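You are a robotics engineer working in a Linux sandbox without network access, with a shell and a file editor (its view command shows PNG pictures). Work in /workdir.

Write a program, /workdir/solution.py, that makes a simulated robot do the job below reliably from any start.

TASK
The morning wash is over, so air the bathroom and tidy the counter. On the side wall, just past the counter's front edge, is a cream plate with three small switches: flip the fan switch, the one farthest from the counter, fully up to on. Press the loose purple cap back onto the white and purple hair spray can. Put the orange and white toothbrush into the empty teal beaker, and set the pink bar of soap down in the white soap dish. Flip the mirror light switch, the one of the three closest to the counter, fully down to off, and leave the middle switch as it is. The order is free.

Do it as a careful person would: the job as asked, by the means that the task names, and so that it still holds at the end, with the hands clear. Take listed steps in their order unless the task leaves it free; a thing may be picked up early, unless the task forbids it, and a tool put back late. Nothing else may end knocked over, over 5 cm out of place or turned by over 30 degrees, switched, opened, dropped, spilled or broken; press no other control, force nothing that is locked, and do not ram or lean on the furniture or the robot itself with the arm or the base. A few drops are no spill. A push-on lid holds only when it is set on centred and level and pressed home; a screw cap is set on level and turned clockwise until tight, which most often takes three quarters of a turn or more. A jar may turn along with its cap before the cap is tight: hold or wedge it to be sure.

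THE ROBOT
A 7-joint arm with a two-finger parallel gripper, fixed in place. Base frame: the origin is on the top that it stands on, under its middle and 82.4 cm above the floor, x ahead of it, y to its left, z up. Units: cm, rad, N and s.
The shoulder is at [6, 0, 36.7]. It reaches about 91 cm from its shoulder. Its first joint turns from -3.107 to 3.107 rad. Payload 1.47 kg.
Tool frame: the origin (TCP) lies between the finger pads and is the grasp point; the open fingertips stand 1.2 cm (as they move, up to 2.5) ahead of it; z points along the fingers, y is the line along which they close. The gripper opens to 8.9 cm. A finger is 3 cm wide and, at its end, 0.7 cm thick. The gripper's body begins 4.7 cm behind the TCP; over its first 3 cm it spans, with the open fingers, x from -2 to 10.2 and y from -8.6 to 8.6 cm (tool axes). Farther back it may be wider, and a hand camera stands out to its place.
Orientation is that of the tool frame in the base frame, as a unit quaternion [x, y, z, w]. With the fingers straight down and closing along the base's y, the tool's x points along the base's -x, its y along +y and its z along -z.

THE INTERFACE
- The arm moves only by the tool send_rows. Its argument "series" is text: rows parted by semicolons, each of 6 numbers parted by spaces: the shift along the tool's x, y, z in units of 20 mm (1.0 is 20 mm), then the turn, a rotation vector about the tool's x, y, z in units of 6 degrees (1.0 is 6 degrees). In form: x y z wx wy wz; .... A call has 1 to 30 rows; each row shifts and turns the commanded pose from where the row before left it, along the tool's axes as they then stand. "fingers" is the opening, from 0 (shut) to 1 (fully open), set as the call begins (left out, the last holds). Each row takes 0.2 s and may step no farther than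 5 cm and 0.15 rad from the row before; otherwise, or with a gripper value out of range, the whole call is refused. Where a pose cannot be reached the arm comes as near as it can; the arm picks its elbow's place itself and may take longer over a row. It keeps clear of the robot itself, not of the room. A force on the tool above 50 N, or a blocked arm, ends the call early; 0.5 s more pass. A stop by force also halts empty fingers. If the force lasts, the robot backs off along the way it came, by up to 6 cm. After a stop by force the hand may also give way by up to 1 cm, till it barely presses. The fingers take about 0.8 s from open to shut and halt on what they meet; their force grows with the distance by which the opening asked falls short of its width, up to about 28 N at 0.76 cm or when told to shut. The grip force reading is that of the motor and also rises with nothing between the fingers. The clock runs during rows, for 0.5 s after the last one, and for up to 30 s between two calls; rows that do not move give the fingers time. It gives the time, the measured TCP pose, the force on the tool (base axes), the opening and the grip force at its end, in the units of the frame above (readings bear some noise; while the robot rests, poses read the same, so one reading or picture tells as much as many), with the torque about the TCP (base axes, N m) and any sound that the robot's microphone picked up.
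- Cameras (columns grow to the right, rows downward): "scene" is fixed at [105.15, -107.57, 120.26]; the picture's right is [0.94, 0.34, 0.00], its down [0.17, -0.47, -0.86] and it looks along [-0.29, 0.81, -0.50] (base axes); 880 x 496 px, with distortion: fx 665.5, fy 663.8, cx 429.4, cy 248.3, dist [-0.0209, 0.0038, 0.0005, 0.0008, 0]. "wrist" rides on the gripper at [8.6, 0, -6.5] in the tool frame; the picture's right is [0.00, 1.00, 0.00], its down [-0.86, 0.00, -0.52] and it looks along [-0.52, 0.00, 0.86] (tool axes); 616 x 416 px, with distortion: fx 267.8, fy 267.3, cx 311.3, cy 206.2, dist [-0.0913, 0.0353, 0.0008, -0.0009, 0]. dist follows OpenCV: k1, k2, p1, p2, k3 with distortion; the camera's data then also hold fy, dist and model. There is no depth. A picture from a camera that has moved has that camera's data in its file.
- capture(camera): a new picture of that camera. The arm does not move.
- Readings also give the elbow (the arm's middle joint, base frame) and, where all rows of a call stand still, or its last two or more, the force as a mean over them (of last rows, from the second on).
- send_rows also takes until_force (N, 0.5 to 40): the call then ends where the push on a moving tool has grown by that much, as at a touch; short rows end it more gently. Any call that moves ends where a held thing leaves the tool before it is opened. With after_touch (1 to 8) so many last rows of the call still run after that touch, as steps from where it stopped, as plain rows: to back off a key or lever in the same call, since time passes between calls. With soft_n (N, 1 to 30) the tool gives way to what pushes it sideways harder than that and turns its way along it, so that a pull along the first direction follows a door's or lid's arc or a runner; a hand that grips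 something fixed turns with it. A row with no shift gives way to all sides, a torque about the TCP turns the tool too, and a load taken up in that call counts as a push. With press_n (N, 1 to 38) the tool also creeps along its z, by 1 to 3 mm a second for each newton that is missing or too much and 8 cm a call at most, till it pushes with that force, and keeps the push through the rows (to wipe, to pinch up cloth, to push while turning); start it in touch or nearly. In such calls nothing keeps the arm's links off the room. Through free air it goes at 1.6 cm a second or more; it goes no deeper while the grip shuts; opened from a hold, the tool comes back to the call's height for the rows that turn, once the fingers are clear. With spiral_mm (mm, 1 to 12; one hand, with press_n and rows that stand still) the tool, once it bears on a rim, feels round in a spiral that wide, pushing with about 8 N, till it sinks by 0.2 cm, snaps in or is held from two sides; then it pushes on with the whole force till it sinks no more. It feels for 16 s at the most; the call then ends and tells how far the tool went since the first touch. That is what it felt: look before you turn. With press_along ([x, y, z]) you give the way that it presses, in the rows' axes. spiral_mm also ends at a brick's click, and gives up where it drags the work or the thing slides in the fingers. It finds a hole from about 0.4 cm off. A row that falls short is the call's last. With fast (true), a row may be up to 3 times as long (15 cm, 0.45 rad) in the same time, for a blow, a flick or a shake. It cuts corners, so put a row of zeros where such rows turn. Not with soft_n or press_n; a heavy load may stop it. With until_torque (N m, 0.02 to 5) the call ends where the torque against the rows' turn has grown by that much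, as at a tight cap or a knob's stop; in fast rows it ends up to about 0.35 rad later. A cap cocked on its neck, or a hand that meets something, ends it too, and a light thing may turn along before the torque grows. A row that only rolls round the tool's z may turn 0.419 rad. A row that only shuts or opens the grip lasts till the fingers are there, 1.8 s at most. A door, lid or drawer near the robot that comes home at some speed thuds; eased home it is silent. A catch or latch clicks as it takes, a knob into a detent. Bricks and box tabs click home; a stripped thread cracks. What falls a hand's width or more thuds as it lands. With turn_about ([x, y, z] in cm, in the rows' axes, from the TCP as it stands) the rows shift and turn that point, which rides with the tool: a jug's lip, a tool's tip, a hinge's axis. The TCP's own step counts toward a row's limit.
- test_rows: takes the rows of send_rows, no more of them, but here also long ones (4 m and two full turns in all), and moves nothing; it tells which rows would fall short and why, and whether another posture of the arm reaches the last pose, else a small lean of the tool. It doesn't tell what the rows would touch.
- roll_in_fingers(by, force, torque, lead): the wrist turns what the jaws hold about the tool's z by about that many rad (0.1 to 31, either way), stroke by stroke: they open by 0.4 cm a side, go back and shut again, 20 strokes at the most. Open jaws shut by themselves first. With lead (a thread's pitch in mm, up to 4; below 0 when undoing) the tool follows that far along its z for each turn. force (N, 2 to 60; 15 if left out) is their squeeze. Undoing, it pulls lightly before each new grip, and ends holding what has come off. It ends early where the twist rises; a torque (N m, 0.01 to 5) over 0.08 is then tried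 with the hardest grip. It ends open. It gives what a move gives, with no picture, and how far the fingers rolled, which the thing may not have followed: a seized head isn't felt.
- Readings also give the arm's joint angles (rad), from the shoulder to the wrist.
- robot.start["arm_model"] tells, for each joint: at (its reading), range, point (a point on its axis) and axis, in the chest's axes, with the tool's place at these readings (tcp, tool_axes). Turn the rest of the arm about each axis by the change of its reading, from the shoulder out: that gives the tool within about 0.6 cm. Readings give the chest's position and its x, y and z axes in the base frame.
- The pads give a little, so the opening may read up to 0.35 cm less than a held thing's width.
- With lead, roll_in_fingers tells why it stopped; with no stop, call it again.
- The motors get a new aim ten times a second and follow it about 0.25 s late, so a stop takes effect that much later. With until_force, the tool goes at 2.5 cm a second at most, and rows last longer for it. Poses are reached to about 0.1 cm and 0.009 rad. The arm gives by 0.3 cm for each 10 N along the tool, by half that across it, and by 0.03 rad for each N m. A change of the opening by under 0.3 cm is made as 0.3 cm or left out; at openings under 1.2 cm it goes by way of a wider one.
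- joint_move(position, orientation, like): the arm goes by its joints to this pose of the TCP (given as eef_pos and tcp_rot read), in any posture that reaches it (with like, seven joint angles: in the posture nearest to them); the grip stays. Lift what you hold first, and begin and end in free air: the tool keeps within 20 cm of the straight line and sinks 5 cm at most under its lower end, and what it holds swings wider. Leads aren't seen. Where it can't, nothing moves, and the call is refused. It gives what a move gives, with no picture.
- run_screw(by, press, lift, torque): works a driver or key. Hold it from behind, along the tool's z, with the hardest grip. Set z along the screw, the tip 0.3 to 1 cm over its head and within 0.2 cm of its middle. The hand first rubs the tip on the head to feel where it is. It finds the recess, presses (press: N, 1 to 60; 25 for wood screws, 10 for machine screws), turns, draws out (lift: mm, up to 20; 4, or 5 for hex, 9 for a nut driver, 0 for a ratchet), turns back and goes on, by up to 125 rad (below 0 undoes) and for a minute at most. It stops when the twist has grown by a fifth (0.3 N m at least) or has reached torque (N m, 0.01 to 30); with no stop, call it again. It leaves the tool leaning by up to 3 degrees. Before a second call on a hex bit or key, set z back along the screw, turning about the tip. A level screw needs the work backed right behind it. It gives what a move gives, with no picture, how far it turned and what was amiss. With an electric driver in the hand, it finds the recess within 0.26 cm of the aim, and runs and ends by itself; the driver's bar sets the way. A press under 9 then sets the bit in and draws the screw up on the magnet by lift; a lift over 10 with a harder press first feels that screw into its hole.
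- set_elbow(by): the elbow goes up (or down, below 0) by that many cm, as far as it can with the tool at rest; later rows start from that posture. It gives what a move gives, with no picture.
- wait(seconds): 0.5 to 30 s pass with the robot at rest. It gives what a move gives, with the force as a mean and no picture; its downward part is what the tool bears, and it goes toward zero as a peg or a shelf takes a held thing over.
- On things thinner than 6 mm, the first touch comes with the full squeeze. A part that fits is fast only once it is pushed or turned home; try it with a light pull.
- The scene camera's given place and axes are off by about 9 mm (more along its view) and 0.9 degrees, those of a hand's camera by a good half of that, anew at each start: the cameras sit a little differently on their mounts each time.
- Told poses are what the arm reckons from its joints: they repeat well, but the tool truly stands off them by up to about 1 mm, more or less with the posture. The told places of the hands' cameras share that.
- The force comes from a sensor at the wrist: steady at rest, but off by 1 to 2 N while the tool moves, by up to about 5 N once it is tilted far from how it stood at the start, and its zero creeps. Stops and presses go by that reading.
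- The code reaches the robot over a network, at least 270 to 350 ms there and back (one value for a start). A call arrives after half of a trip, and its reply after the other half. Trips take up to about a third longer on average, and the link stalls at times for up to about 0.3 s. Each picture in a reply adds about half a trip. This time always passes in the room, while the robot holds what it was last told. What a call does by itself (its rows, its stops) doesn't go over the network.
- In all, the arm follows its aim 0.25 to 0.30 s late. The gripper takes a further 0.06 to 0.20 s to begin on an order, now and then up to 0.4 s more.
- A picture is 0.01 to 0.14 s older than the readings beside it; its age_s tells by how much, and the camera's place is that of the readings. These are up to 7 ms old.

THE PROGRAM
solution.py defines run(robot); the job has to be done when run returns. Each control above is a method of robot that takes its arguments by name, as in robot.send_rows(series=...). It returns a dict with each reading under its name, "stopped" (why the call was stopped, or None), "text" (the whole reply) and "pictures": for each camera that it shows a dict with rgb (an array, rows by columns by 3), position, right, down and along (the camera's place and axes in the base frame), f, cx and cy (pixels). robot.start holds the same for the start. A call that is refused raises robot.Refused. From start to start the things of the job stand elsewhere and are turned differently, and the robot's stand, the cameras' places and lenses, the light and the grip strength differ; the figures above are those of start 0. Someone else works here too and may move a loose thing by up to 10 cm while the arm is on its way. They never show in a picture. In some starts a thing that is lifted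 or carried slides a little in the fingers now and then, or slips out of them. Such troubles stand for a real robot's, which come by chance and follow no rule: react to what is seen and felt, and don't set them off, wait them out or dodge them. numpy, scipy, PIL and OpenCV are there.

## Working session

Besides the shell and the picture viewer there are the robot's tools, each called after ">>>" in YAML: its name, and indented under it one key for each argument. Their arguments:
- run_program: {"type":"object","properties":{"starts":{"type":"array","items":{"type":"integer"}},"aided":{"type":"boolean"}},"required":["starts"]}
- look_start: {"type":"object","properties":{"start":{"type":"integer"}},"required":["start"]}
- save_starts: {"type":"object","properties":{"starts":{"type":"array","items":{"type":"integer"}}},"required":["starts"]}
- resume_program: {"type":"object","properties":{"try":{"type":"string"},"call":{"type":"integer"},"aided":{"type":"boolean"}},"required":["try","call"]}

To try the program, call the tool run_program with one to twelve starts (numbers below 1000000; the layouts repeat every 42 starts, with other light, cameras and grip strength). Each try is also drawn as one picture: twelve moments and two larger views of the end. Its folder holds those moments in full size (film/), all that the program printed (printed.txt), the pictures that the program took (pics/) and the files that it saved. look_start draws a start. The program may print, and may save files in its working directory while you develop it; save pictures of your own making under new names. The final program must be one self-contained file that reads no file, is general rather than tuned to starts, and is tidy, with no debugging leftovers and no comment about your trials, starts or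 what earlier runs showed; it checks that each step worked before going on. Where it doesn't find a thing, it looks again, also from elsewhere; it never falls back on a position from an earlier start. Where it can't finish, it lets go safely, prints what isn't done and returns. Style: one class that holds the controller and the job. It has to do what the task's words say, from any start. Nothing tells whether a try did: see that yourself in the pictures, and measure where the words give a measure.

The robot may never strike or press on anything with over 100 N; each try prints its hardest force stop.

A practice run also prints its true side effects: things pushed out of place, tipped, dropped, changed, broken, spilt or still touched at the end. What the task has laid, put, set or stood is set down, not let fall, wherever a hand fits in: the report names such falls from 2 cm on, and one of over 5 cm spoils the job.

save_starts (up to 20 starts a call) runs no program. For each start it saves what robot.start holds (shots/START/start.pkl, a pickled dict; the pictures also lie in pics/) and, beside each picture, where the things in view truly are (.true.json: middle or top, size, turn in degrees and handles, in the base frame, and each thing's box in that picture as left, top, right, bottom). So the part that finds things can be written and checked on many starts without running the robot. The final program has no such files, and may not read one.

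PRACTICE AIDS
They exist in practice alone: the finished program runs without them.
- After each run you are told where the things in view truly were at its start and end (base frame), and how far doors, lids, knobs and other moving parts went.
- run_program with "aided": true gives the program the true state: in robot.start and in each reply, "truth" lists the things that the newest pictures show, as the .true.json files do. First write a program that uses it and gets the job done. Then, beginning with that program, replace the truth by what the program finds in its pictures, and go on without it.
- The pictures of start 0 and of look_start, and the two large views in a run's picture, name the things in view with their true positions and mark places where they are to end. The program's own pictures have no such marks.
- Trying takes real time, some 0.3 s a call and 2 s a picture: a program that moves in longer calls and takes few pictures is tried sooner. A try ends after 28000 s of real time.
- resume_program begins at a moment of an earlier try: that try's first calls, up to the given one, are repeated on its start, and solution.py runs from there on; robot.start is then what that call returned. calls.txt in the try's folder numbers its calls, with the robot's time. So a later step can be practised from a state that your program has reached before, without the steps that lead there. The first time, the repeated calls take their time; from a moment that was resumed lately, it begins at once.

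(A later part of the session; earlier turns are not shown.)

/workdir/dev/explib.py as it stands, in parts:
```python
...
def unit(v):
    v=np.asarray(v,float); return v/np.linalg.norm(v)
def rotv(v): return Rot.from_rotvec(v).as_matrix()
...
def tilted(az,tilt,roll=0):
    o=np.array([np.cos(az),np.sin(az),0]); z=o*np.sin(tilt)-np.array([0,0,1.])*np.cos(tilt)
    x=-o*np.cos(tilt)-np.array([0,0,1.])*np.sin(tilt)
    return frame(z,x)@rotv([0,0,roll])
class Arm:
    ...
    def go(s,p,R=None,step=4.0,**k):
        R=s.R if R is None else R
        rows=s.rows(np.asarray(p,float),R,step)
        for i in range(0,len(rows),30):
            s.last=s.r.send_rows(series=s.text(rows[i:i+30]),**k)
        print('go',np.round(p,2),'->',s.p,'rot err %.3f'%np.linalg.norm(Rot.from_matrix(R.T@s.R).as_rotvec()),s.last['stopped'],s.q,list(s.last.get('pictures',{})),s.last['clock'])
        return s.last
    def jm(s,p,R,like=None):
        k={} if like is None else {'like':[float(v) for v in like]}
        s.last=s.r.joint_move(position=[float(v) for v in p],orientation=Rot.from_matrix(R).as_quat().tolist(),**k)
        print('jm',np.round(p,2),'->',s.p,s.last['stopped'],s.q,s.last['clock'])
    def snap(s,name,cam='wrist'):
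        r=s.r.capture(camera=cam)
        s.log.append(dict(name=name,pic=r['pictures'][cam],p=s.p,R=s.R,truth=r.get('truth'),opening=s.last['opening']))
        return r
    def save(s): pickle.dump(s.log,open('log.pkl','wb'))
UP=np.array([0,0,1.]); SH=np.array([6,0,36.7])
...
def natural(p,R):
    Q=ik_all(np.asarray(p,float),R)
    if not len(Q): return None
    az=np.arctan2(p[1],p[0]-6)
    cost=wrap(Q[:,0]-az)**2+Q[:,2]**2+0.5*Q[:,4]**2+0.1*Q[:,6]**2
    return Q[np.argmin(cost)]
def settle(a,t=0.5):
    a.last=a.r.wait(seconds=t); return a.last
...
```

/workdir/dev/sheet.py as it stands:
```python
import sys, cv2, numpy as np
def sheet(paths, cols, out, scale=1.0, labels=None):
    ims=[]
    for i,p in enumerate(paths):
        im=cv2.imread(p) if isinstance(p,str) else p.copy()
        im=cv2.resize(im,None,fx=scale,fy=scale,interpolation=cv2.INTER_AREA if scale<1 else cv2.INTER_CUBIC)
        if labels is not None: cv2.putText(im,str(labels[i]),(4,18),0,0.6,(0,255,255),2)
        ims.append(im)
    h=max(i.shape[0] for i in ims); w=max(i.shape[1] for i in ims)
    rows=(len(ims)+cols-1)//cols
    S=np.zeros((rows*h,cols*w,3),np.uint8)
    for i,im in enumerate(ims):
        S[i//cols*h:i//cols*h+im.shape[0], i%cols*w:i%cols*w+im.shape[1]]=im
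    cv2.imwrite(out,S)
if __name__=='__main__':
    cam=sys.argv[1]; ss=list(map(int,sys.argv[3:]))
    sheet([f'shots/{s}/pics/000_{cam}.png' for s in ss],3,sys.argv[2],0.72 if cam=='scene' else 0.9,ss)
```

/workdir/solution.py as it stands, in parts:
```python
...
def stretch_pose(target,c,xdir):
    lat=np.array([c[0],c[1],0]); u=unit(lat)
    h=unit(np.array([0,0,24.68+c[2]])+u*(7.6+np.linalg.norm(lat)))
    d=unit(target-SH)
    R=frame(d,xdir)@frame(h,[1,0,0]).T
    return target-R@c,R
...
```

>>> run_program:
  starts: [7,14,17,22]
  aided: true

```text
start 7: the program ran to its end; ended at 51 s after 35 calls; force stops 0; side effects: none; picture: runs/013_start7/film.png
truly, at the start (base frame, cm): fan switch middle [92.0, 40.2, 32.0], turned to -26.0 degrees (shut -26.0, open 26.0); hair spray can middle [61.2, 53.0, 7.7], turned 5.0 degrees; toothbrush middle [51.6, 40.3, 0.8], turned 45.0 degrees; tooth beaker middle [47.1, 49.3, 5.0], turned 116.0 degrees; bar of soap middle [40.9, 22.2, 1.5], turned -118.0 degrees; soap dish middle [19.7, 20.6, 1.2], turned 158.0 degrees; mirror light switch middle [85.5, 46.7, 33.2], turned to 26.0 degrees (shut -26.0, open 26.0); refill cap middle [-2.5, 52.0, 18.9], turned 39.0 degrees
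truly, at the end (base frame, cm): fan switch middle [92.0, 40.2, 33.2], turned to 26.0 degrees (shut -26.0, open 26.0); hair spray can middle [61.2, 53.0, 7.7], turned 5.0 degrees; tooth beaker middle [47.1, 49.3, 5.0], turned 116.0 degrees; bar of soap middle [40.9, 22.2, 1.5], turned -118.0 degrees; soap dish middle [19.7, 20.6, 1.2], turned 158.0 degrees; mirror light switch middle [85.5, 46.7, 33.2], turned to 26.0 degrees (shut -26.0, open 26.0); ceiling light switch middle [88.7, 43.4, 33.2], turned to 26.0 degrees (shut -26.0, open 26.0)
truly, parts that move: fan switch turns from -26 (shut) to 26 (open) degrees: -26 at the start, -26 to 26 on the way, 26 at the end; mirror light switch turns from -26 (shut) to 26 (open) degrees: 26 at the start, 26 to 26 on the way, 26 at the end; ceiling light switch turns from -26 (shut) to 26 (open) degrees: 26 at the start, 26 to 26 on the way, 26 at the end
[ 0.34  1.84  2.71  0.53  0.    0.11 -2.01] [-0.18  1.32  1.1   1.17  2.39  0.67 -2.84]
(-0.16 -0.31 0.75) [ 0. -0.  0.] -25.6  (-0.19 0.05 0.74) [0. 0. 0.] -25.6  (-0.19 0.19 0.73) [ 0. -0.  0.] -25.6  (-0.21 0.51 0.75) [0. 0. 0.] -25.6  (-0.21 0.83 0.73) [0. 0. 0.] -25.6  (-0.22 1.17 0.76) [-0. -0.  0.] -25.6  (-0.24 1.47 0.76) [ 0. -0. -0.] -25.6  [ 0.29  1.39  0.53  0.49  2.52  0.56 -2.35]
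(-0.03 -0.22 0.91) [-3.  2. -2.] -14.1  (0.00 0.19 0.83) [-4.  1. -0.] -2.7  (0.02 0.46 0.94) [-0.  2.  1.] 8.4  (0.03 0.68 0.88) [-1.  1.  1.] 20.3  [ 0.49  1.45 -0.3   0.38  3.05  0.58 -2.03]

start 14: the program ran to its end; ended at 26 s after 16 calls; force stops 0; side effects: none; picture: runs/013_start14/film.png
truly, at the start (base frame, cm): fan switch middle [92.0, 40.2, 32.0], turned to -26.0 degrees (shut -26.0, open 26.0); hair spray can middle [44.0, 36.3, 7.7], turned -69.0 degrees; toothbrush middle [62.3, 50.7, 0.8], turned -145.0 degrees; tooth beaker middle [46.9, 52.2, 5.0], turned -64.0 degrees; bar of soap middle [14.1, 23.0, 1.5], turned 24.0 degrees; soap dish middle [32.5, 38.2, 1.2], turned 45.0 degrees; mirror light switch middle [85.5, 46.7, 33.2], turned to 26.0 degrees (shut -26.0, open 26.0)
truly, at the end (base frame, cm): fan switch middle [92.0, 40.2, 33.2], turned to 26.0 degrees (shut -26.0, open 26.0); hair spray can middle [44.0, 36.3, 7.7], turned -69.0 degrees; toothbrush middle [62.3, 50.7, 0.8], turned -145.0 degrees; tooth beaker middle [46.9, 52.2, 5.0], turned -64.0 degrees; bar of soap middle [14.1, 23.0, 1.5], turned 24.0 degrees; soap dish middle [32.5, 38.2, 1.2], turned 45.0 degrees; mirror light switch middle [85.5, 46.7, 33.2], turned to 26.0 degrees (shut -26.0, open 26.0); ceiling light switch middle [88.7, 43.4, 33.2], turned to 26.0 degrees (shut -26.0, open 26.0)
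truly, parts that move: fan switch turns from -26 (shut) to 26 (open) degrees: -26 at the start, -26 to 26 on the way, 26 at the end; mirror light switch turns from -26 (shut) to 26 (open) degrees: 26 at the start, 26 to 26 on the way, 26 at the end; ceiling light switch turns from -26 (shut) to 26 (open) degrees: 26 at the start, 26 to 26 on the way, 26 at the end
[ 0.34  1.84  2.71  0.53  0.    0.11 -2.01] [-0.19  1.32  1.11  1.18  2.4   0.67 -2.84]
(-0.01 -0.42 0.63) [-3.  1. -1.] -25.3  (0.00 -0.34 0.57) [-4.  2. -2.] -23.2  (-0.01 0.00 0.50) [-5.  1. -2.] -12.5  (-0.00 0.79 0.55) [-2.  0.  1.] 6.4  (0.01 1.07 0.64) [-0.  1.  1.] 23.7  [ 0.45  1.45 -0.13  0.36  2.92  0.57 -2.09]

start 17: the program ran to its end; ended at 28 s after 17 calls; force stops 0; side effects: none; picture: runs/013_start17/film.png
truly, at the start (base frame, cm): fan switch middle [93.4, -36.6, 32.0], turned to -26.0 degrees (shut -26.0, open 26.0); hair spray can middle [77.0, -1.1, 7.7], turned 91.0 degrees; toothbrush middle [69.3, -7.4, 0.8], turned -72.0 degrees; tooth beaker middle [69.2, 9.3, 5.0], turned 135.0 degrees; bar of soap middle [22.9, -8.6, 1.5], turned -95.0 degrees; soap dish middle [27.0, 11.1, 1.2], turned -146.0 degrees; mirror light switch middle [93.4, -27.4, 33.2], turned to 26.0 degrees (shut -26.0, open 26.0)
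truly, at the end (base frame, cm): fan switch middle [93.4, -36.6, 33.2], turned to 25.7 degrees (shut -26.0, open 26.0); hair spray can middle [77.0, -1.1, 7.7], turned 91.0 degrees; toothbrush middle [69.3, -7.4, 0.8], turned -72.0 degrees; tooth beaker middle [69.2, 9.3, 5.0], turned 135.0 degrees; bar of soap middle [22.9, -8.6, 1.5], turned -95.0 degrees; soap dish middle [27.0, 11.1, 1.2], turned -146.0 degrees; mirror light switch middle [93.4, -27.4, 33.2], turned to 26.0 degrees (shut -26.0, open 26.0); ceiling light switch middle [93.4, -32.0, 33.2], turned to 26.0 degrees (shut -26.0, open 26.0)
truly, parts that move: fan switch turns from -26 (shut) to 26 (open) degrees: -26 at the start, -26 to 25.7 on the way, 25.7 at the end; mirror light switch turns from -26 (shut) to 26 (open) degrees: 26 at the start, 26 to 26 on the way, 26 at the end; ceiling light switch turns from -26 (shut) to 26 (open) degrees: 26 at the start, 26 to 26 on the way, 26 at the end
[-0.5   1.83  2.7   0.53  0.    0.11 -2.01] [-0.46  0.96  0.05  1.26  2.9   0.98 -2.29]
(-0.01 -0.73 0.45) [-5.  1. -3.] -23.0  (-0.04 -0.31 0.38) [-6.  1. -2.] -11.7  (0.04 -0.10 0.27) [-7.  0. -2.] -4.9  (0.03 0.76 0.64) [-1.  1.  1.] 24.7  [-0.34  1.44 -0.32  0.4   3.05  0.59 -2.04]

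start 22: the program ran to its end; ended at 31 s after 21 calls; force stops 0; side effects: none; picture: runs/013_start22/film.png
truly, at the start (base frame, cm): fan switch middle [92.0, 40.2, 32.0], turned to -26.0 degrees (shut -26.0, open 26.0); hair spray can middle [61.1, 55.6, 7.7], turned 72.0 degrees; toothbrush middle [52.0, 33.3, 0.8], turned 30.0 degrees; tooth beaker middle [45.1, 47.6, 5.0], turned 109.0 degrees; bar of soap middle [36.2, 38.2, 1.5], turned -52.0 degrees; soap dish middle [13.6, 25.2, 1.2], turned -36.0 degrees; mirror light switch middle [85.5, 46.7, 33.2], turned to 26.0 degrees (shut -26.0, open 26.0)
truly, at the end (base frame, cm): fan switch middle [92.0, 40.2, 33.2], turned to 25.6 degrees (shut -26.0, open 26.0); hair spray can middle [61.1, 55.6, 7.7], turned 72.0 degrees; toothbrush middle [52.0, 33.3, 0.8], turned 30.0 degrees; tooth beaker middle [45.1, 47.6, 5.0], turned 109.0 degrees; bar of soap middle [36.2, 38.2, 1.5], turned -52.0 degrees; mirror light switch middle [85.5, 46.7, 33.2], turned to 26.0 degrees (shut -26.0, open 26.0); ceiling light switch middle [88.7, 43.4, 33.2], turned to 26.0 degrees (shut -26.0, open 26.0)
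truly, parts that move: fan switch turns from -26 (shut) to 26 (open) degrees: -26 at the start, -26 to 26 on the way, 25.6 at the end; mirror light switch turns from -26 (shut) to 26 (open) degrees: 26 at the start, 26 to 26 on the way, 26 at the end; ceiling light switch turns from -26 (shut) to 26 (open) degrees: 26 at the start, 26 to 26 on the way, 26 at the end
[ 0.34  1.84  2.71  0.53  0.    0.11 -2.01] [-0.18  1.32  1.1   1.17  2.39  0.67 -2.83]
(-0.03 -0.36 0.53) [-2.  2. -2.] -24.9  (-0.02 -0.28 0.54) [-4.  2. -3.] -23.0  (0.02 0.19 0.37) [-5.  1. -2.] -9.2  (0.03 0.89 0.41) [-2.  0.  1.] 8.3  (0.00 1.10 0.52) [-1.  1.  1.] 17.1  (0.01 1.18 0.52) [-1.  2. -0.] 26.0  [ 0.48  1.42 -0.24  0.41  3.01  0.59 -2.06]
```

```bash
cd /workdir
cat > dev/e7.py <<'E'
import builtins
CAM_P=np.array([8.6,0,-6.5]); CAM_T=np.arctan2(.5159,.8566)
def look(cam,az,pitch,roll=0):
    # camera at cam, optical axis tilted outward by pitch at azimuth az, rolled about the vertical
    R=rotv([0,0,roll])@tilted(az,pitch+CAM_T,np.pi)
    return cam-R@CAM_P,R
def run(robot):
    global print
    print=lambda *a,**k:None
    a=Arm(robot)
    T={t['name']:t for t in robot.start['truth']}
    f=T['fan switch']; Y=unit(f['axis']); X=np.cross(Y,UP); piv=np.array(f['pivot'])+4.6*Y; az=np.arctan2(X[1],X[0])
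    o=np.array([6,0,0.])
    V=[(45,0,52,-0.25,0,0),(52,-3,48,0.1,-0.3,0.0),(48,-14,42,0.0,0,-1.1),(48,12,44,0.0,0,1.1),(42,0,40,-0.5,0,0),(50,-10,48,0.75,-0.45,0)]
    for i,(r,y,z,pitch,daz,roll) in enumerate(V):
        p,R=look(o+X*r+Y*y+UP*z,az+daz,pitch,roll)
        q=natural(p,R)
        if i==0: a.jm(p,R,q)
        else: a.go(p,R)
        settle(a); a.snap(f'v{i}'); builtins.print(i,np.round(a.p-p,1),np.round(a.q,1),a.last['clock'])
        if i==2: a.snap('s','scene')
    a.log.append(dict(name='truth',truth=robot.start['truth']))
    a.save()
E
cat dev/explib.py dev/e7.py > solution.py
```

```text
(no output)
```

>>> run_program:
  starts: [0,2,9,15,19,29]
  aided: true

```text
start 0: the program ran to its end; ended at 30 s after 19 calls; force stops 0; side effects: none; picture: runs/014_start0/film.png
truly, at the start (base frame, cm): fan switch middle [92.0, 40.2, 32.0], turned to -26.0 degrees (shut -26.0, open 26.0); hair spray can middle [55.7, 42.7, 7.7], turned -50.0 degrees; toothbrush middle [41.1, 31.0, 0.8], turned 63.0 degrees; tooth beaker middle [65.1, 61.3, 5.0], turned -33.0 degrees; bar of soap middle [20.3, 23.1, 1.5], turned 139.0 degrees; soap dish middle [32.5, 38.2, 1.2], turned 45.0 degrees; mirror light switch middle [85.5, 46.7, 33.2], turned to 26.0 degrees (shut -26.0, open 26.0)
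truly, at the end (base frame, cm): fan switch middle [92.0, 40.2, 32.0], turned to -26.0 degrees (shut -26.0, open 26.0); hair spray can middle [55.7, 42.7, 7.7], turned -50.0 degrees; toothbrush middle [41.1, 31.0, 0.8], turned 63.0 degrees; tooth beaker middle [65.1, 61.3, 5.0], turned -33.0 degrees; bar of soap middle [20.3, 23.1, 1.5], turned 139.0 degrees; soap dish middle [32.5, 38.2, 1.2], turned 45.0 degrees; mirror light switch middle [85.5, 46.7, 33.2], turned to 26.0 degrees (shut -26.0, open 26.0); ceiling light switch middle [88.7, 43.4, 33.2], turned to 26.0 degrees (shut -26.0, open 26.0)
truly, parts that move: fan switch turns from -26 (shut) to 26 (open) degrees: -26 at the start, -26 to -26 on the way, -26 at the end; mirror light switch turns from -26 (shut) to 26 (open) degrees: 26 at the start, 26 to 26 on the way, 26 at the end; hair dryer switch slides from 0 (shut) to 30 (open) mm: -0 at the start, -0 to -0 on the way, -0 at the end; ceiling light switch turns from -26 (shut) to 26 (open) degrees: 26 at the start, 26 to 26 on the way, 26 at the end
0 [ 0. -0.  0.] [ 0.8 -0.6  0.   2.3  0.   1.1 -0. ] 5.0
1 [-0.  0. -0.] [ 0.5 -0.3  0.3  2.5 -0.3  0.4  0.5] 8.6
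2 [-0. -0. -0.] [ 0.1 -0.2  0.6  2.3 -0.6  0.7  1.4] 12.7
3 [0.  0.1 0. ] [ 1.3 -0.2 -0.5  2.3  0.5  0.8 -1.4] 19.3
4 [-0.   0.   0.1] [ 0.9 -0.5 -0.1  2.5 -0.   1.1  0. ] 24.1
5 [-0.  0.  0.] [-1.  -0.7  1.6  2.6 -0.  -0.7  0.7] 29.2

start 2: the program ran to its end; ended at 29 s after 19 calls; force stops 0; side effects: none; picture: runs/014_start2/film.png
truly, at the start (base frame, cm): fan switch middle [93.4, -36.6, 32.0], turned to -26.0 degrees (shut -26.0, open 26.0); hair spray can middle [86.1, -4.0, 7.7], turned 35.0 degrees; toothbrush middle [72.1, -10.9, 0.8], turned 26.0 degrees; tooth beaker middle [56.5, -9.8, 5.0], turned -147.0 degrees; bar of soap middle [29.2, -0.1, 1.5], turned -131.0 degrees; soap dish middle [45.0, -3.6, 1.2], turned 87.0 degrees; mirror light switch middle [93.4, -27.4, 33.2], turned to 26.0 degrees (shut -26.0, open 26.0)
truly, at the end (base frame, cm): fan switch middle [93.4, -36.6, 32.0], turned to -26.0 degrees (shut -26.0, open 26.0); hair spray can middle [86.1, -4.0, 7.7], turned 35.0 degrees; toothbrush middle [72.1, -10.9, 0.8], turned 26.0 degrees; tooth beaker middle [56.5, -9.8, 5.0], turned -147.0 degrees; bar of soap middle [29.2, -0.1, 1.5], turned -131.0 degrees; soap dish middle [45.0, -3.6, 1.2], turned 87.0 degrees; mirror light switch middle [93.4, -27.4, 33.2], turned to 26.0 degrees (shut -26.0, open 26.0); ceiling light switch middle [93.4, -32.0, 33.2], turned to 26.0 degrees (shut -26.0, open 26.0)
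truly, parts that move: fan switch turns from -26 (shut) to 26 (open) degrees: -26 at the start, -26 to -26 on the way, -26 at the end; mirror light switch turns from -26 (shut) to 26 (open) degrees: 26 at the start, 26 to 26 on the way, 26 at the end; hair dryer switch slides from 0 (shut) to 30 (open) mm: -0 at the start, -0 to -0 on the way, -0 at the end; ceiling light switch turns from -26 (shut) to 26 (open) degrees: 26 at the start, 26 to 26 on the way, 26 at the end
0 [ 0. -0.  0.] [ 0.  -0.6 -0.   2.3 -0.   1.1 -0. ] 4.9
1 [-0.1 -0.  -0. ] [-0.2 -0.3  0.2  2.5 -0.3  0.4  0.5] 8.3
2 [ 0.1 -0.   0. ] [-0.6 -0.2  0.5  2.3 -0.6  0.7  1.4] 12.2
3 [ 0.1  0.  -0. ] [ 0.6 -0.2 -0.6  2.3  0.5  0.8 -1.4] 18.7
4 [ 0.  0. -0.] [ 0.1 -0.5 -0.1  2.5 -0.1  1.1  0. ] 23.2
5 [-0.  -0.1  0.1] [-1.8 -0.8  1.5  2.6 -0.1 -0.7  0.9] 28.0

start 9: the program ran to its end; ended at 30 s after 19 calls; force stops 0; side effects: none; picture: runs/014_start9/film.png
truly, at the start (base frame, cm): fan switch middle [88.4, -36.6, 32.0], turned to -26.0 degrees (shut -26.0, open 26.0); hair spray can middle [82.5, -12.9, 7.7], turned -174.0 degrees; toothbrush middle [68.3, -7.5, 0.8], turned -174.0 degrees; tooth beaker middle [61.6, -0.3, 5.0], turned 174.0 degrees; bar of soap middle [23.7, 2.1, 1.5], turned -84.0 degrees; soap dish middle [49.5, 3.7, 1.2], turned -179.0 degrees; mirror light switch middle [88.4, -27.4, 33.2], turned to 26.0 degrees (shut -26.0, open 26.0)
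truly, at the end (base frame, cm): fan switch middle [88.4, -36.6, 32.0], turned to -26.0 degrees (shut -26.0, open 26.0); hair spray can middle [82.5, -12.9, 7.7], turned -174.0 degrees; toothbrush middle [68.3, -7.5, 0.8], turned -174.0 degrees; tooth beaker middle [61.6, -0.3, 5.0], turned 174.0 degrees; bar of soap middle [23.7, 2.1, 1.5], turned -84.0 degrees; soap dish middle [49.5, 3.7, 1.2], turned -179.0 degrees; mirror light switch middle [88.4, -27.4, 33.2], turned to 26.0 degrees (shut -26.0, open 26.0); ceiling light switch middle [88.4, -32.0, 33.2], turned to 26.0 degrees (shut -26.0, open 26.0); lid middle [75.0, 8.0, 2.1], turned 0.0 degrees
truly, parts that move: fan switch turns from -26 (shut) to 26 (open) degrees: -26 at the start, -26 to -26 on the way, -26 at the end; mirror light switch turns from -26 (shut) to 26 (open) degrees: 26 at the start, 26 to 26 on the way, 26 at the end; ceiling light switch turns from -26 (shut) to 26 (open) degrees: 26 at the start, 26 to 26 on the way, 26 at the end; hair dryer switch slides from 0 (shut) to 30 (open) mm: -0 at the start, -0 to -0 on the way, -0 at the end
0 [ 0.   0.1 -0. ] [ 0.  -0.6 -0.   2.3 -0.   1.1  0. ] 5.1
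1 [-0. -0.  0.] [-0.2 -0.3  0.2  2.5 -0.3  0.4  0.5] 8.9
2 [ 0.1  0.  -0. ] [-0.6 -0.2  0.5  2.3 -0.6  0.7  1.4] 13.2
3 [ 0.1 -0.  -0.1] [ 0.6 -0.2 -0.6  2.3  0.5  0.8 -1.4] 19.9
4 [0.  0.  0.2] [ 0.1 -0.5 -0.1  2.5 -0.1  1.1  0.1] 24.7
5 [-0.1 -0.1 -0. ] [-1.8 -0.8  1.5  2.6 -0.2 -0.7  0.9] 29.7

start 15: the program ran to its end; ended at 28 s after 19 calls; force stops 0; side effects: none; picture: runs/014_start15/film.png
truly, at the start (base frame, cm): fan switch middle [33.1, -84.9, 32.0], turned to -26.0 degrees (shut -26.0, open 26.0); hair spray can middle [46.1, -52.4, 7.7], turned -107.0 degrees; toothbrush middle [28.9, -47.6, 0.8], turned -60.0 degrees; tooth beaker middle [61.7, -48.8, 5.0], turned -34.0 degrees; bar of soap middle [8.4, -21.4, 1.5], turned -63.0 degrees; soap dish middle [48.3, -37.0, 1.2], turned -145.0 degrees; mirror light switch middle [39.7, -78.4, 33.2], turned to 26.0 degrees (shut -26.0, open 26.0)
truly, at the end (base frame, cm): fan switch middle [33.1, -84.9, 32.0], turned to -26.0 degrees (shut -26.0, open 26.0); hair spray can middle [46.1, -52.4, 7.7], turned -107.0 degrees; toothbrush middle [28.9, -47.6, 0.8], turned -60.0 degrees; tooth beaker middle [61.7, -48.8, 5.0], turned -34.0 degrees; bar of soap middle [8.4, -21.4, 1.5], turned -63.0 degrees; soap dish middle [48.3, -37.0, 1.2], turned -145.0 degrees; mirror light switch middle [39.7, -78.4, 33.2], turned to 26.0 degrees (shut -26.0, open 26.0); ceiling light switch middle [36.4, -81.6, 33.2], turned to 26.0 degrees (shut -26.0, open 26.0); lid middle [55.2, -43.8, 2.1], turned -45.0 degrees; hair dryer plug middle [72.1, -43.8, 19.6], turned -135.0 degrees
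truly, parts that move: fan switch turns from -26 (shut) to 26 (open) degrees: -26 at the start, -26 to -26 on the way, -26 at the end; mirror light switch turns from -26 (shut) to 26 (open) degrees: 26 at the start, 26 to 26 on the way, 26 at the end; ceiling light switch turns from -26 (shut) to 26 (open) degrees: 26 at the start, 26 to 26 on the way, 26 at the end; hair dryer switch slides from 0 (shut) to 30 (open) mm: -0 at the start, -0 to -0 on the way, -0 at the end
0 [-0.  0. -0.] [-0.8 -0.6 -0.   2.3 -0.   1.1  0. ] 3.8
1 [-0.  -0.1  0. ] [-1.  -0.3  0.2  2.5 -0.3  0.4  0.5] 7.3
2 [0. 0. 0.] [-1.3 -0.2  0.4  2.3 -0.6  0.7  1.4] 11.4
3 [-0.   0.1  0. ] [-0.2 -0.2 -0.6  2.3  0.5  0.8 -1.4] 18.0
4 [-0.1 -0.1 -0. ] [-0.6 -0.5 -0.1  2.5 -0.1  1.1  0.1] 22.7
5 [-0. -0.  0.] [-2.6 -0.8  1.5  2.6 -0.1 -0.7  0.9] 27.7

start 19: the program ran to its end; ended at 30 s after 19 calls; force stops 0; side effects: none; picture: runs/014_start19/film.png
truly, at the start (base frame, cm): fan switch middle [93.4, -36.6, 32.0], turned to -26.0 degrees (shut -26.0, open 26.0); hair spray can middle [79.3, 0.3, 7.7], turned 37.0 degrees; toothbrush middle [78.3, -12.0, 0.8], turned -153.0 degrees; tooth beaker middle [89.0, 8.6, 5.0], turned -20.0 degrees; bar of soap middle [30.1, 7.7, 1.5], turned 25.0 degrees; soap dish middle [57.0, -0.1, 1.2], turned -136.0 degrees; mirror light switch middle [93.4, -27.4, 33.2], turned to 26.0 degrees (shut -26.0, open 26.0)
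truly, at the end (base frame, cm): fan switch middle [93.4, -36.6, 32.0], turned to -26.0 degrees (shut -26.0, open 26.0); hair spray can middle [79.3, 0.3, 7.7], turned 37.0 degrees; toothbrush middle [78.3, -12.0, 0.8], turned -153.0 degrees; tooth beaker middle [89.0, 8.6, 5.0], turned -20.0 degrees; bar of soap middle [30.1, 7.7, 1.5], turned 25.0 degrees; soap dish middle [57.0, -0.1, 1.2], turned -136.0 degrees; mirror light switch middle [93.4, -27.4, 33.2], turned to 26.0 degrees (shut -26.0, open 26.0); ceiling light switch middle [93.4, -32.0, 33.2], turned to 26.0 degrees (shut -26.0, open 26.0)
truly, parts that move: fan switch turns from -26 (shut) to 26 (open) degrees: -26 at the start, -26 to -26 on the way, -26 at the end; mirror light switch turns from -26 (shut) to 26 (open) degrees: 26 at the start, 26 to 26 on the way, 26 at the end; hair dryer switch slides from 0 (shut) to 30 (open) mm: -0 at the start, -0 to -0 on the way, -0 at the end; ceiling light switch turns from -26 (shut) to 26 (open) degrees: 26 at the start, 26 to 26 on the way, 26 at the end
0 [-0. -0.  0.] [-0.  -0.6  0.   2.3  0.   1.1  0. ] 4.9
1 [0.1 0.  0. ] [-0.3 -0.3  0.2  2.5 -0.3  0.4  0.5] 8.5
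2 [-0.  0. -0.] [-0.6 -0.2  0.5  2.3 -0.6  0.7  1.4] 12.7
3 [-0. -0.  0.] [ 0.6 -0.2 -0.5  2.3  0.5  0.8 -1.4] 19.5
4 [0.  0.  0.1] [ 0.1 -0.5 -0.1  2.5 -0.1  1.1  0. ] 24.4
5 [-0.  0. -0.] [-1.8 -0.7  1.5  2.6 -0.1 -0.7  0.8] 29.6

start 29: the program ran to its end; ended at 30 s after 19 calls; force stops 0; side effects: none; picture: runs/014_start29/film.png
truly, at the start (base frame, cm): fan switch middle [73.4, -46.6, 32.0], turned to -26.0 degrees (shut -26.0, open 26.0); hair spray can middle [60.0, -18.3, 7.7], turned 29.0 degrees; toothbrush middle [51.6, -15.3, 0.8], turned 79.0 degrees; tooth beaker middle [43.1, -10.7, 5.0], turned 81.0 degrees; bar of soap middle [1.8, -19.9, 1.5], turned 112.0 degrees; soap dish middle [26.3, -20.2, 1.2], turned 178.0 degrees; mirror light switch middle [73.4, -37.4, 33.2], turned to 26.0 degrees (shut -26.0, open 26.0)
truly, at the end (base frame, cm): fan switch middle [73.4, -46.6, 32.0], turned to -26.0 degrees (shut -26.0, open 26.0); hair spray can middle [60.0, -18.3, 7.7], turned 29.0 degrees; toothbrush middle [51.6, -15.3, 0.8], turned 79.0 degrees; tooth beaker middle [43.1, -10.7, 5.0], turned 81.0 degrees; bar of soap middle [1.8, -19.9, 1.5], turned 112.0 degrees; soap dish middle [26.3, -20.2, 1.2], turned 178.0 degrees; mirror light switch middle [73.4, -37.4, 33.2], turned to 26.0 degrees (shut -26.0, open 26.0); hair dryer plug middle [72.0, 10.0, 19.6], turned -90.0 degrees; ceiling light switch middle [73.4, -42.0, 33.2], turned to 26.0 degrees (shut -26.0, open 26.0); lid middle [60.0, -2.0, 2.1], turned 0.0 degrees
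truly, parts that move: fan switch turns from -26 (shut) to 26 (open) degrees: -26 at the start, -26 to -26 on the way, -26 at the end; mirror light switch turns from -26 (shut) to 26 (open) degrees: 26 at the start, 26 to 26 on the way, 26 at the end; ceiling light switch turns from -26 (shut) to 26 (open) degrees: 26 at the start, 26 to 26 on the way, 26 at the end; toothbrush button slides from 0 (shut) to 2 (open) mm: -0 at the start, -0 to -0 on the way, -0 at the end; hair dryer switch slides from 0 (shut) to 30 (open) mm: -0 at the start, -0 to -0 on the way, -0 at the end
0 [-0.  0.  0.] [ 0.  -0.6 -0.   2.3 -0.   1.1  0. ] 5.2
1 [-0.1  0.  -0. ] [-0.2 -0.3  0.2  2.5 -0.3  0.4  0.5] 8.7
2 [-0.  0. -0.] [-0.6 -0.2  0.5  2.3 -0.6  0.7  1.4] 12.8
3 [ 0.2 -0.  -0. ] [ 0.6 -0.2 -0.6  2.3  0.5  0.8 -1.4] 19.6
4 [-0. -0. -0.] [ 0.1 -0.5 -0.1  2.5 -0.1  1.1  0.1] 24.3
5 [-0.1 -0.   0. ] [-1.8 -0.7  1.5  2.6 -0.1 -0.7  0.9] 29.2
```

```bash
cd /workdir; python3 - <<'E'
import sys; sys.path.insert(0,'dev')
from sheet import sheet
import pickle
ims=[]
for s in (19,29):
    L=pickle.load(open(f'runs/014_start{s}/log.pkl','rb'))
    ims+=[e['pic']['rgb'][...,::-1] for e in L if e['name'][0]=='v']
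    for e in L:
        for t in e['truth']:
            if t['name']=='lid': print(e['name'],t)
sheet(ims,3,'view/a.png',1.0)
E
```

```text
v1 {'name': 'lid', 'centre': [80.0, 8.0, 2.1], 'size': [4.8, 4.8, 4.3], 'yaw': 0.0, 'tilt': 0, 'foot_top_z': [0.0, 4.3]}
v2 {'name': 'lid', 'centre': [80.0, 8.0, 2.1], 'size': [4.8, 4.8, 4.3], 'yaw': 0.0, 'tilt': 0, 'foot_top_z': [0.0, 4.3]}
s {'name': 'lid', 'centre': [80.0, 8.0, 2.1], 'size': [4.8, 4.8, 4.3], 'yaw': 0.0, 'tilt': 0, 'foot_top_z': [0.0, 4.3]}
v3 {'name': 'lid', 'centre': [80.0, 8.0, 2.1], 'size': [4.8, 4.8, 4.3], 'yaw': 0.0, 'tilt': 0, 'foot_top_z': [0.0, 4.3]}
v0 {'name': 'lid', 'centre': [60.0, -2.0, 2.1], 'size': [4.8, 4.8, 4.3], 'yaw': 0.0, 'tilt': 0, 'foot_top_z': [0.0, 4.3]}
v1 {'name': 'lid', 'centre': [60.0, -2.0, 2.1], 'size': [4.8, 4.8, 4.3], 'yaw': 0.0, 'tilt': 0, 'foot_top_z': [0.0, 4.3]}
v2 {'name': 'lid', 'centre': [60.0, -2.0, 2.1], 'size': [4.8, 4.8, 4.3], 'yaw': 0.0, 'tilt': 0, 'foot_top_z': [0.0, 4.3]}
s {'name': 'lid', 'centre': [60.0, -2.0, 2.1], 'size': [4.8, 4.8, 4.3], 'yaw': 0.0, 'tilt': 0, 'foot_top_z': [0.0, 4.3]}
v3 {'name': 'lid', 'centre': [60.0, -2.0, 2.1], 'size': [4.8, 4.8, 4.3], 'yaw': 0.0, 'tilt': 0, 'foot_top_z': [0.0, 4.3]}
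v4 {'name': 'lid', 'centre': [60.0, -2.0, 2.1], 'size': [4.8, 4.8, 4.3], 'yaw': 0.0, 'tilt': 0, 'foot_top_z': [0.0, 4.3]}
v5 {'name': 'lid', 'centre': [60.0, -2.0, 2.1], 'size': [4.8, 4.8, 4.3], 'yaw': 0.0, 'tilt': 0, 'foot_top_z': [0.0, 4.3]}
```

View /workdir/view/a.png

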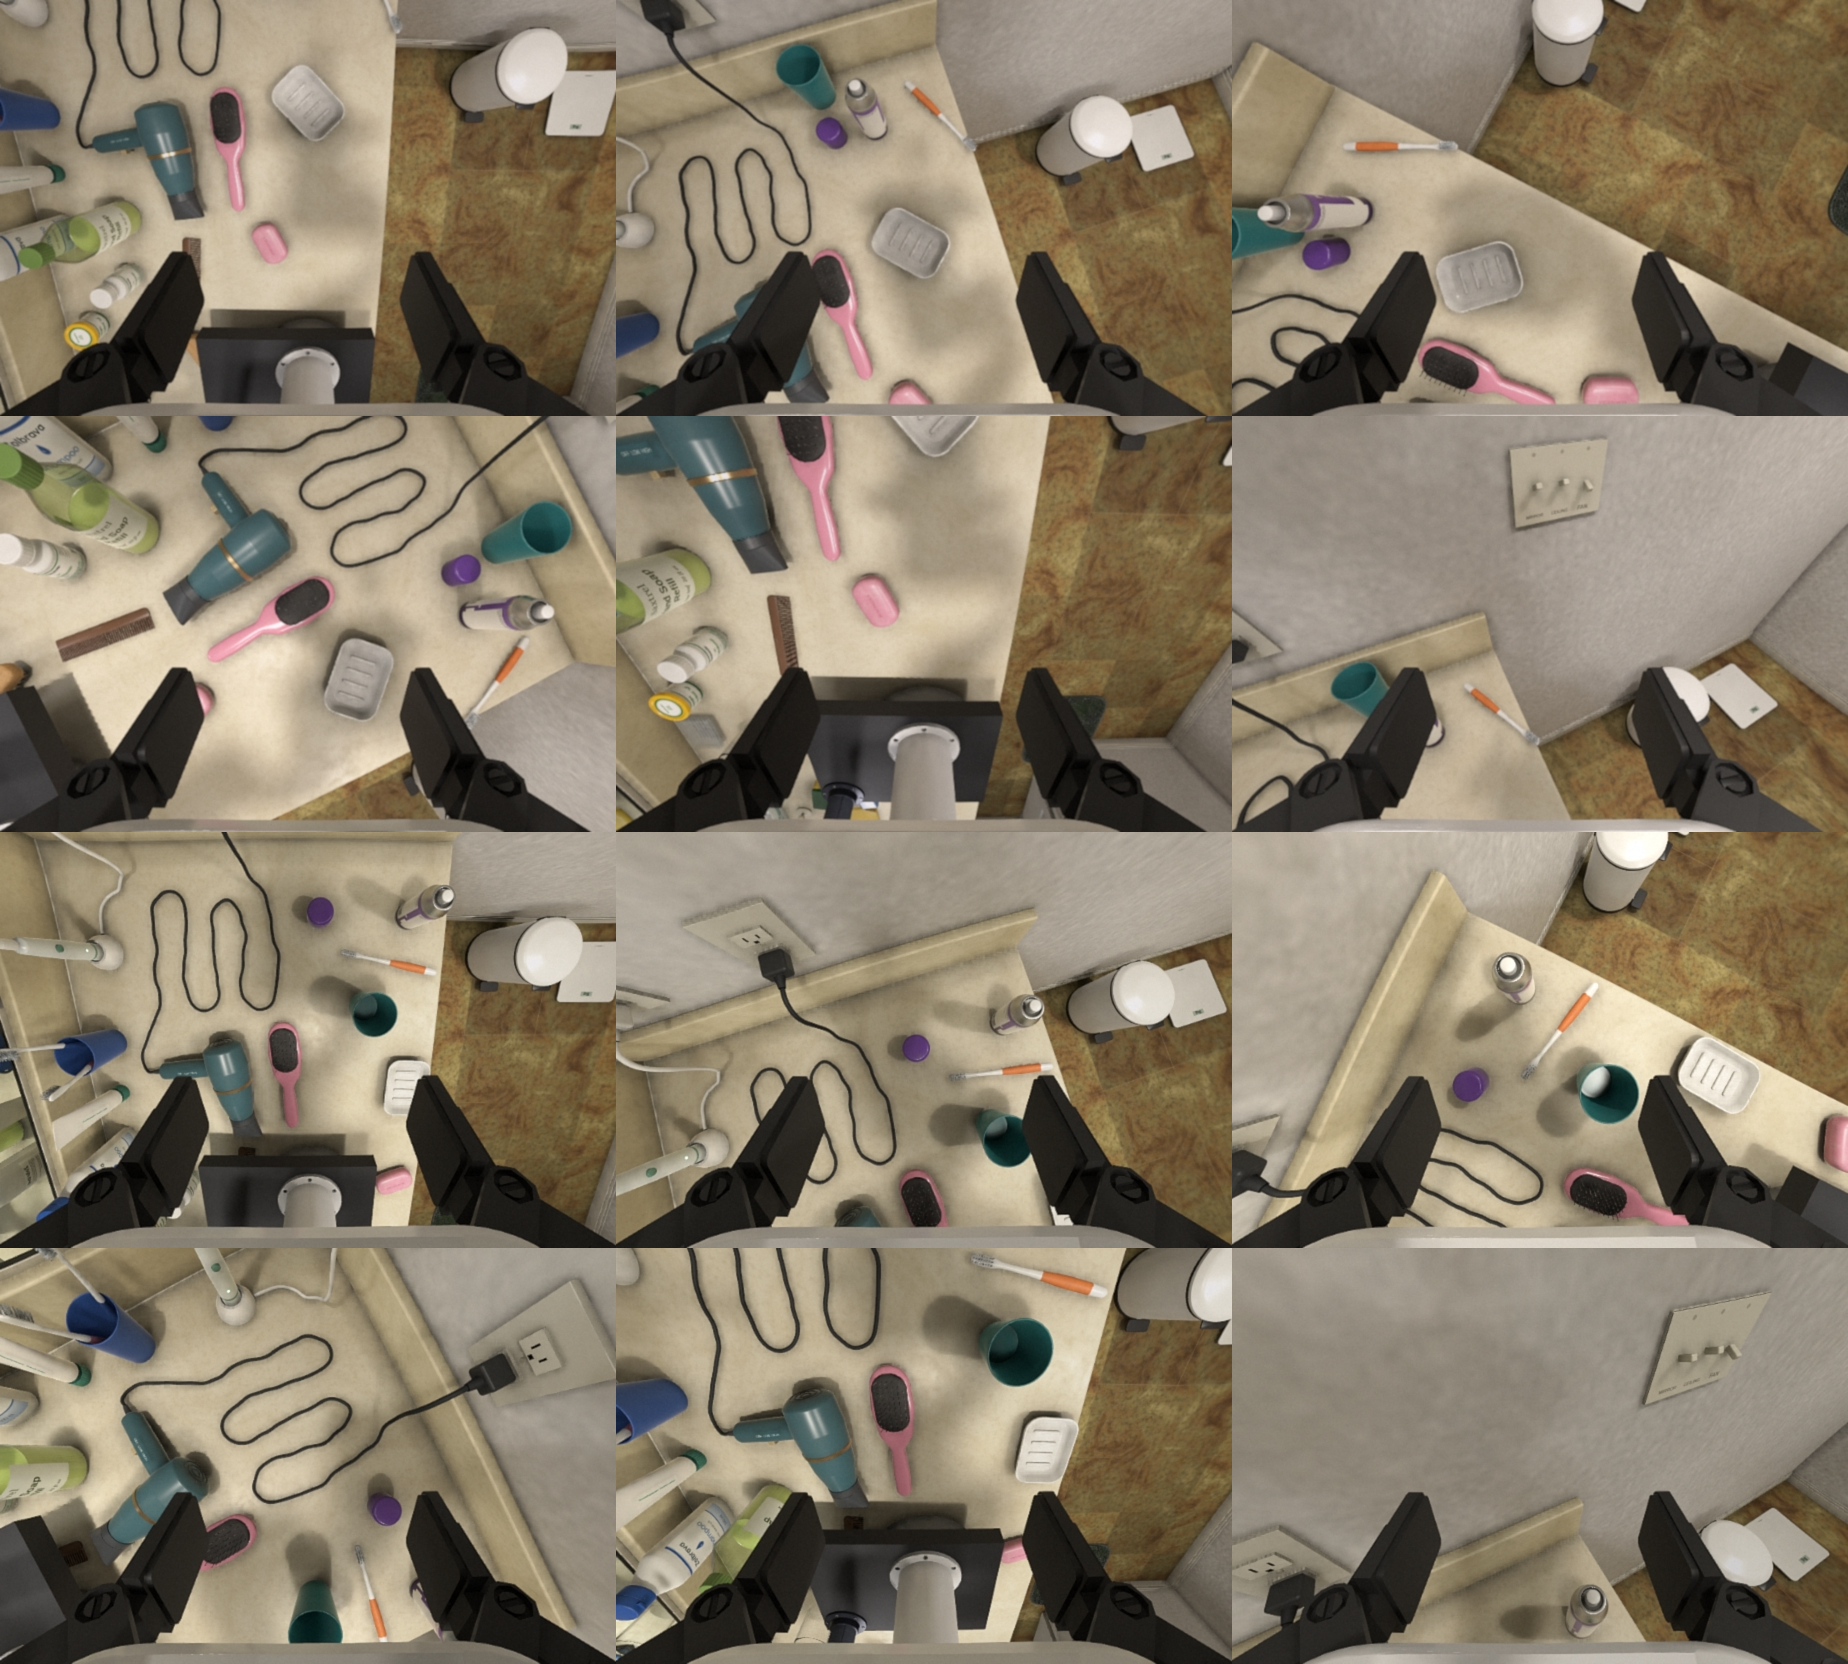

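```bash
cd /workdir
cat > dev/cal.py <<'E'
import sys; sys.path.insert(0,'dev')
from explib import *
import cv2, itertools
from scipy.optimize import least_squares
np.set_printoptions(precision=2,suppress=True,linewidth=150)
def KD(p): return np.array([[p['f'],0,p['cx']],[0,p['fy'],p['cy']],[0,0,1]]),np.array(p['dist'],float)
def camR(p): return np.column_stack([p['right'],p['down'],p['along']])
def rays(p,uv):
    K,D=KD(p); n=cv2.undistortPointsIter(np.asarray(uv,float).reshape(-1,1,2),K,D,None,None,(3,30,1e-6))[:,0]
    r=np.c_[n,np.ones(len(n))]; return r/np.linalg.norm(r,axis=1)[:,None]
def calib(P,verbose=True):
    sift=cv2.SIFT_create(contrastThreshold=0.012,enable_precise_upscale=True)
    F=[]
    for p in P:
        g=cv2.cvtColor(p['rgb'],cv2.COLOR_RGB2GRAY); k,d=sift.detectAndCompute(g,None)
        F.append((rays(p,[x.pt for x in k]),d))
    I=[];J=[];A=[];B=[]
    for i,j in itertools.combinations(range(len(P)),2):
        for m,n in cv2.BFMatcher().knnMatch(F[i][1],F[j][1],k=2):
            if m.distance<0.8*n.distance: I.append(i);J.append(j);A.append(F[i][0][m.queryIdx]);B.append(F[j][0][m.trainIdx])
    I,J,A,B=map(np.array,(I,J,A,B))
    Rs=np.array([camR(p) for p in P]); Cs=np.array([p['position'] for p in P])
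    def res(x,sel):
        R=Rs@rotv(x[3:]); C=Cs+Rs@x[:3]
        a=np.einsum('nij,nj->ni',R[I[sel]],A[sel]); b=np.einsum('nij,nj->ni',R[J[sel]],B[sel]); t=C[J[sel]]-C[I[sel]]
        return 268*np.einsum('ni,ni->n',np.cross(a,b),t)/np.sqrt((np.cross(a,t)**2).sum(1)+(np.cross(b,t)**2).sum(1))
    x=np.zeros(6); sel=np.linalg.norm(A-B,axis=1)>0.02
    base=sel.copy()
    for th,sc in ((12,2),(3,0.7),(1.5,0.3)):
        sel=base&(abs(res(x,slice(None)))<th)
        r=least_squares(lambda x:np.r_[res(x,sel),x[:3]/2,x[3:]/0.03],x,loss='cauchy',f_scale=sc,x_scale=[1,1,1,.02,.02,.02]); x=r.x
    e=res(x,sel); cov=np.linalg.inv(r.jac.T@r.jac)*np.mean(e**2)
    if verbose: print(len(A),sel.sum(),'rms %.2f'%e.std(),'t',x[:3],'r',np.degrees(x[3:]),'sd',np.sqrt(np.diag(cov))*[1,1,1,57,57,57])
    return x
if __name__=='__main__':
    out={}
    for s in (0,2,9,15,19,29):
        L=pickle.load(open(f'runs/014_start{s}/log.pkl','rb')); V=[e for e in L if e['name'][0]=='v']
        st=pickle.load(open(f'shots/{s}/start.pkl','rb'))
        P=[e['pic'] for e in V]
        t=time.time(); x=calib(P+[st['pictures']['wrist']]); out[s]=x
        calib(P[:4])
        e=V[0]; p=e['pic']; Rc=e['R'].T@camR(p); tc=e['R'].T@(p['position']-e['p'])
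        print('   told mount',tc,np.degrees(Rot.from_matrix(Rc).as_euler('xyz')),'true',tc+Rc@x[:3],np.degrees(Rot.from_matrix(Rc@rotv(x[3:])).as_euler('xyz')))
    pickle.dump(out,open('dev/cal.pkl','wb'))
E
python3 dev/cal.py
```

```text
9196 7459 rms 0.25 t [0.42 0.05 0.31] r [ 0.14  0.13 -0.69] sd [0.02 0.01 0.01 0.01 0.01 0.  ]
2937 2454 rms 0.20 t [0.29 0.06 0.27] r [ 0.2   0.21 -0.61] sd [0.02 0.02 0.04 0.01 0.01 0.01]
   told mount [ 8.64 -0.   -6.56] [-31.3    0.04  90.13] true [ 8.44  0.42 -6.32] [-31.16  -0.2   89.48]
6151 4277 rms 0.30 t [ 0.48 -0.03  0.23] r [ 0.76 -0.25 -0.08] sd [0.02 0.03 0.02 0.01 0.01 0.01]
2341 1798 rms 0.28 t [ 0.39 -0.    0.02] r [ 0.76 -0.17 -0.04] sd [0.03 0.04 0.07 0.01 0.01 0.02]
   told mount [ 8.66 -0.02 -6.57] [-31.18   0.    90.02] true [ 8.56  0.46 -6.36] [-30.42  -0.25  90.07]
5710 3770 rms 0.29 t [ 0.08 -0.37  0.04] r [ 0.4  -0.23  0.  ] sd [0.02 0.01 0.02 0.01 0.01 0.01]
2080 1589 rms 0.27 t [ 0.02 -0.43  0.27] r [ 0.41 -0.22  0.01] sd [0.02 0.03 0.06 0.01 0.01 0.02]
   told mount [ 8.67  0.01 -6.54] [-31.12   0.02  90.02] true [ 8.97  0.09 -6.31] [-30.73  -0.18  90.14]
4841 3152 rms 0.27 t [ 0.1  -0.13  0.9 ] r [-0.04 -0.12 -0.09] sd [0.02 0.01 0.02 0.01 0.01 0.01]
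1869 1410 rms 0.27 t [ 0.08 -0.25  1.24] r [-0.05 -0.1  -0.04] sd [0.02 0.03 0.06 0.01 0.01 0.02]
   told mount [ 8.62 -0.01 -6.55] [-31.11   0.03  90.07] true [ 8.26  0.09 -5.71] [-31.16  -0.12  90.06]
5873 4115 rms 0.29 t [ 0.35  0.47 -0.37] r [ 0.24  0.36 -0.05] sd [0.02 0.02 0.01 0.01 0.01 0.01]
2141 1585 rms 0.28 t [0.31 0.36 0.14] r [0.24 0.41 0.03] sd [0.02 0.03 0.07 0.01 0.01 0.02]
   told mount [ 8.67  0.01 -6.52] [-31.11  -0.06  90.01] true [ 8.46  0.36 -7.07] [-30.88   0.22  89.78]
4590 2113 rms 0.35 t [ 0.17  0.62 -0.26] r [-0.63  0.18  0.27] sd [0.02 0.03 0.03 0.01 0.01 0.01]
1540 938 rms 0.30 t [ 0.12  0.58 -0.2 ] r [-0.64  0.23  0.26] sd [0.04 0.04 0.11 0.01 0.03 0.02]
   told mount [ 8.69  0.02 -6.54] [-31.07  -0.07  89.93] true [ 8.29  0.19 -7.08] [-31.7    0.22  90.07]
```

```bash
cd /workdir; cat > dev/f1.py <<'E'
import sys; sys.path.insert(0,'dev')
from cal import *
from sheet import sheet
X=pickle.load(open('dev/cal.pkl','rb'))
ims=[]
for s in (9,29):
    L=pickle.load(open(f'runs/014_start{s}/log.pkl','rb')); e=[e for e in L if e['name']=='v5'][0]; p=e['pic']; x=X[s]
    Rc=e['R'].T@camR(p); tc=e['R'].T@(p['position']-e['p'])+Rc@x[:3]; Rc=Rc@rotv(x[3:])
    K,D=KD(p); im=(255*(p['rgb'][...,::-1]/255.)**0.5).astype(np.uint8); im=cv2.resize(im,None,fx=3.5,fy=3.5,interpolation=cv2.INTER_CUBIC)
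    g=e['opening']
    for sy in (1,-1):
        pts=np.array([[a,sy*(g/2+b),c] for a in(-1.5,1.5) for b in (0,.65) for c in (1.2,-2)])
        uv=cv2.projectPoints((pts-tc)@Rc,np.zeros(3),np.zeros(3),K,D)[0][:,0]
        for u in uv: cv2.circle(im,tuple(np.round((u+.5)*3.5-.5).astype(int)),3,(0,0,255),-1)
    ims.append(im[800:,200:2000])
sheet(ims,1,'view/a.png')
E
python3 dev/f1.py
```

```text
(no output)
```

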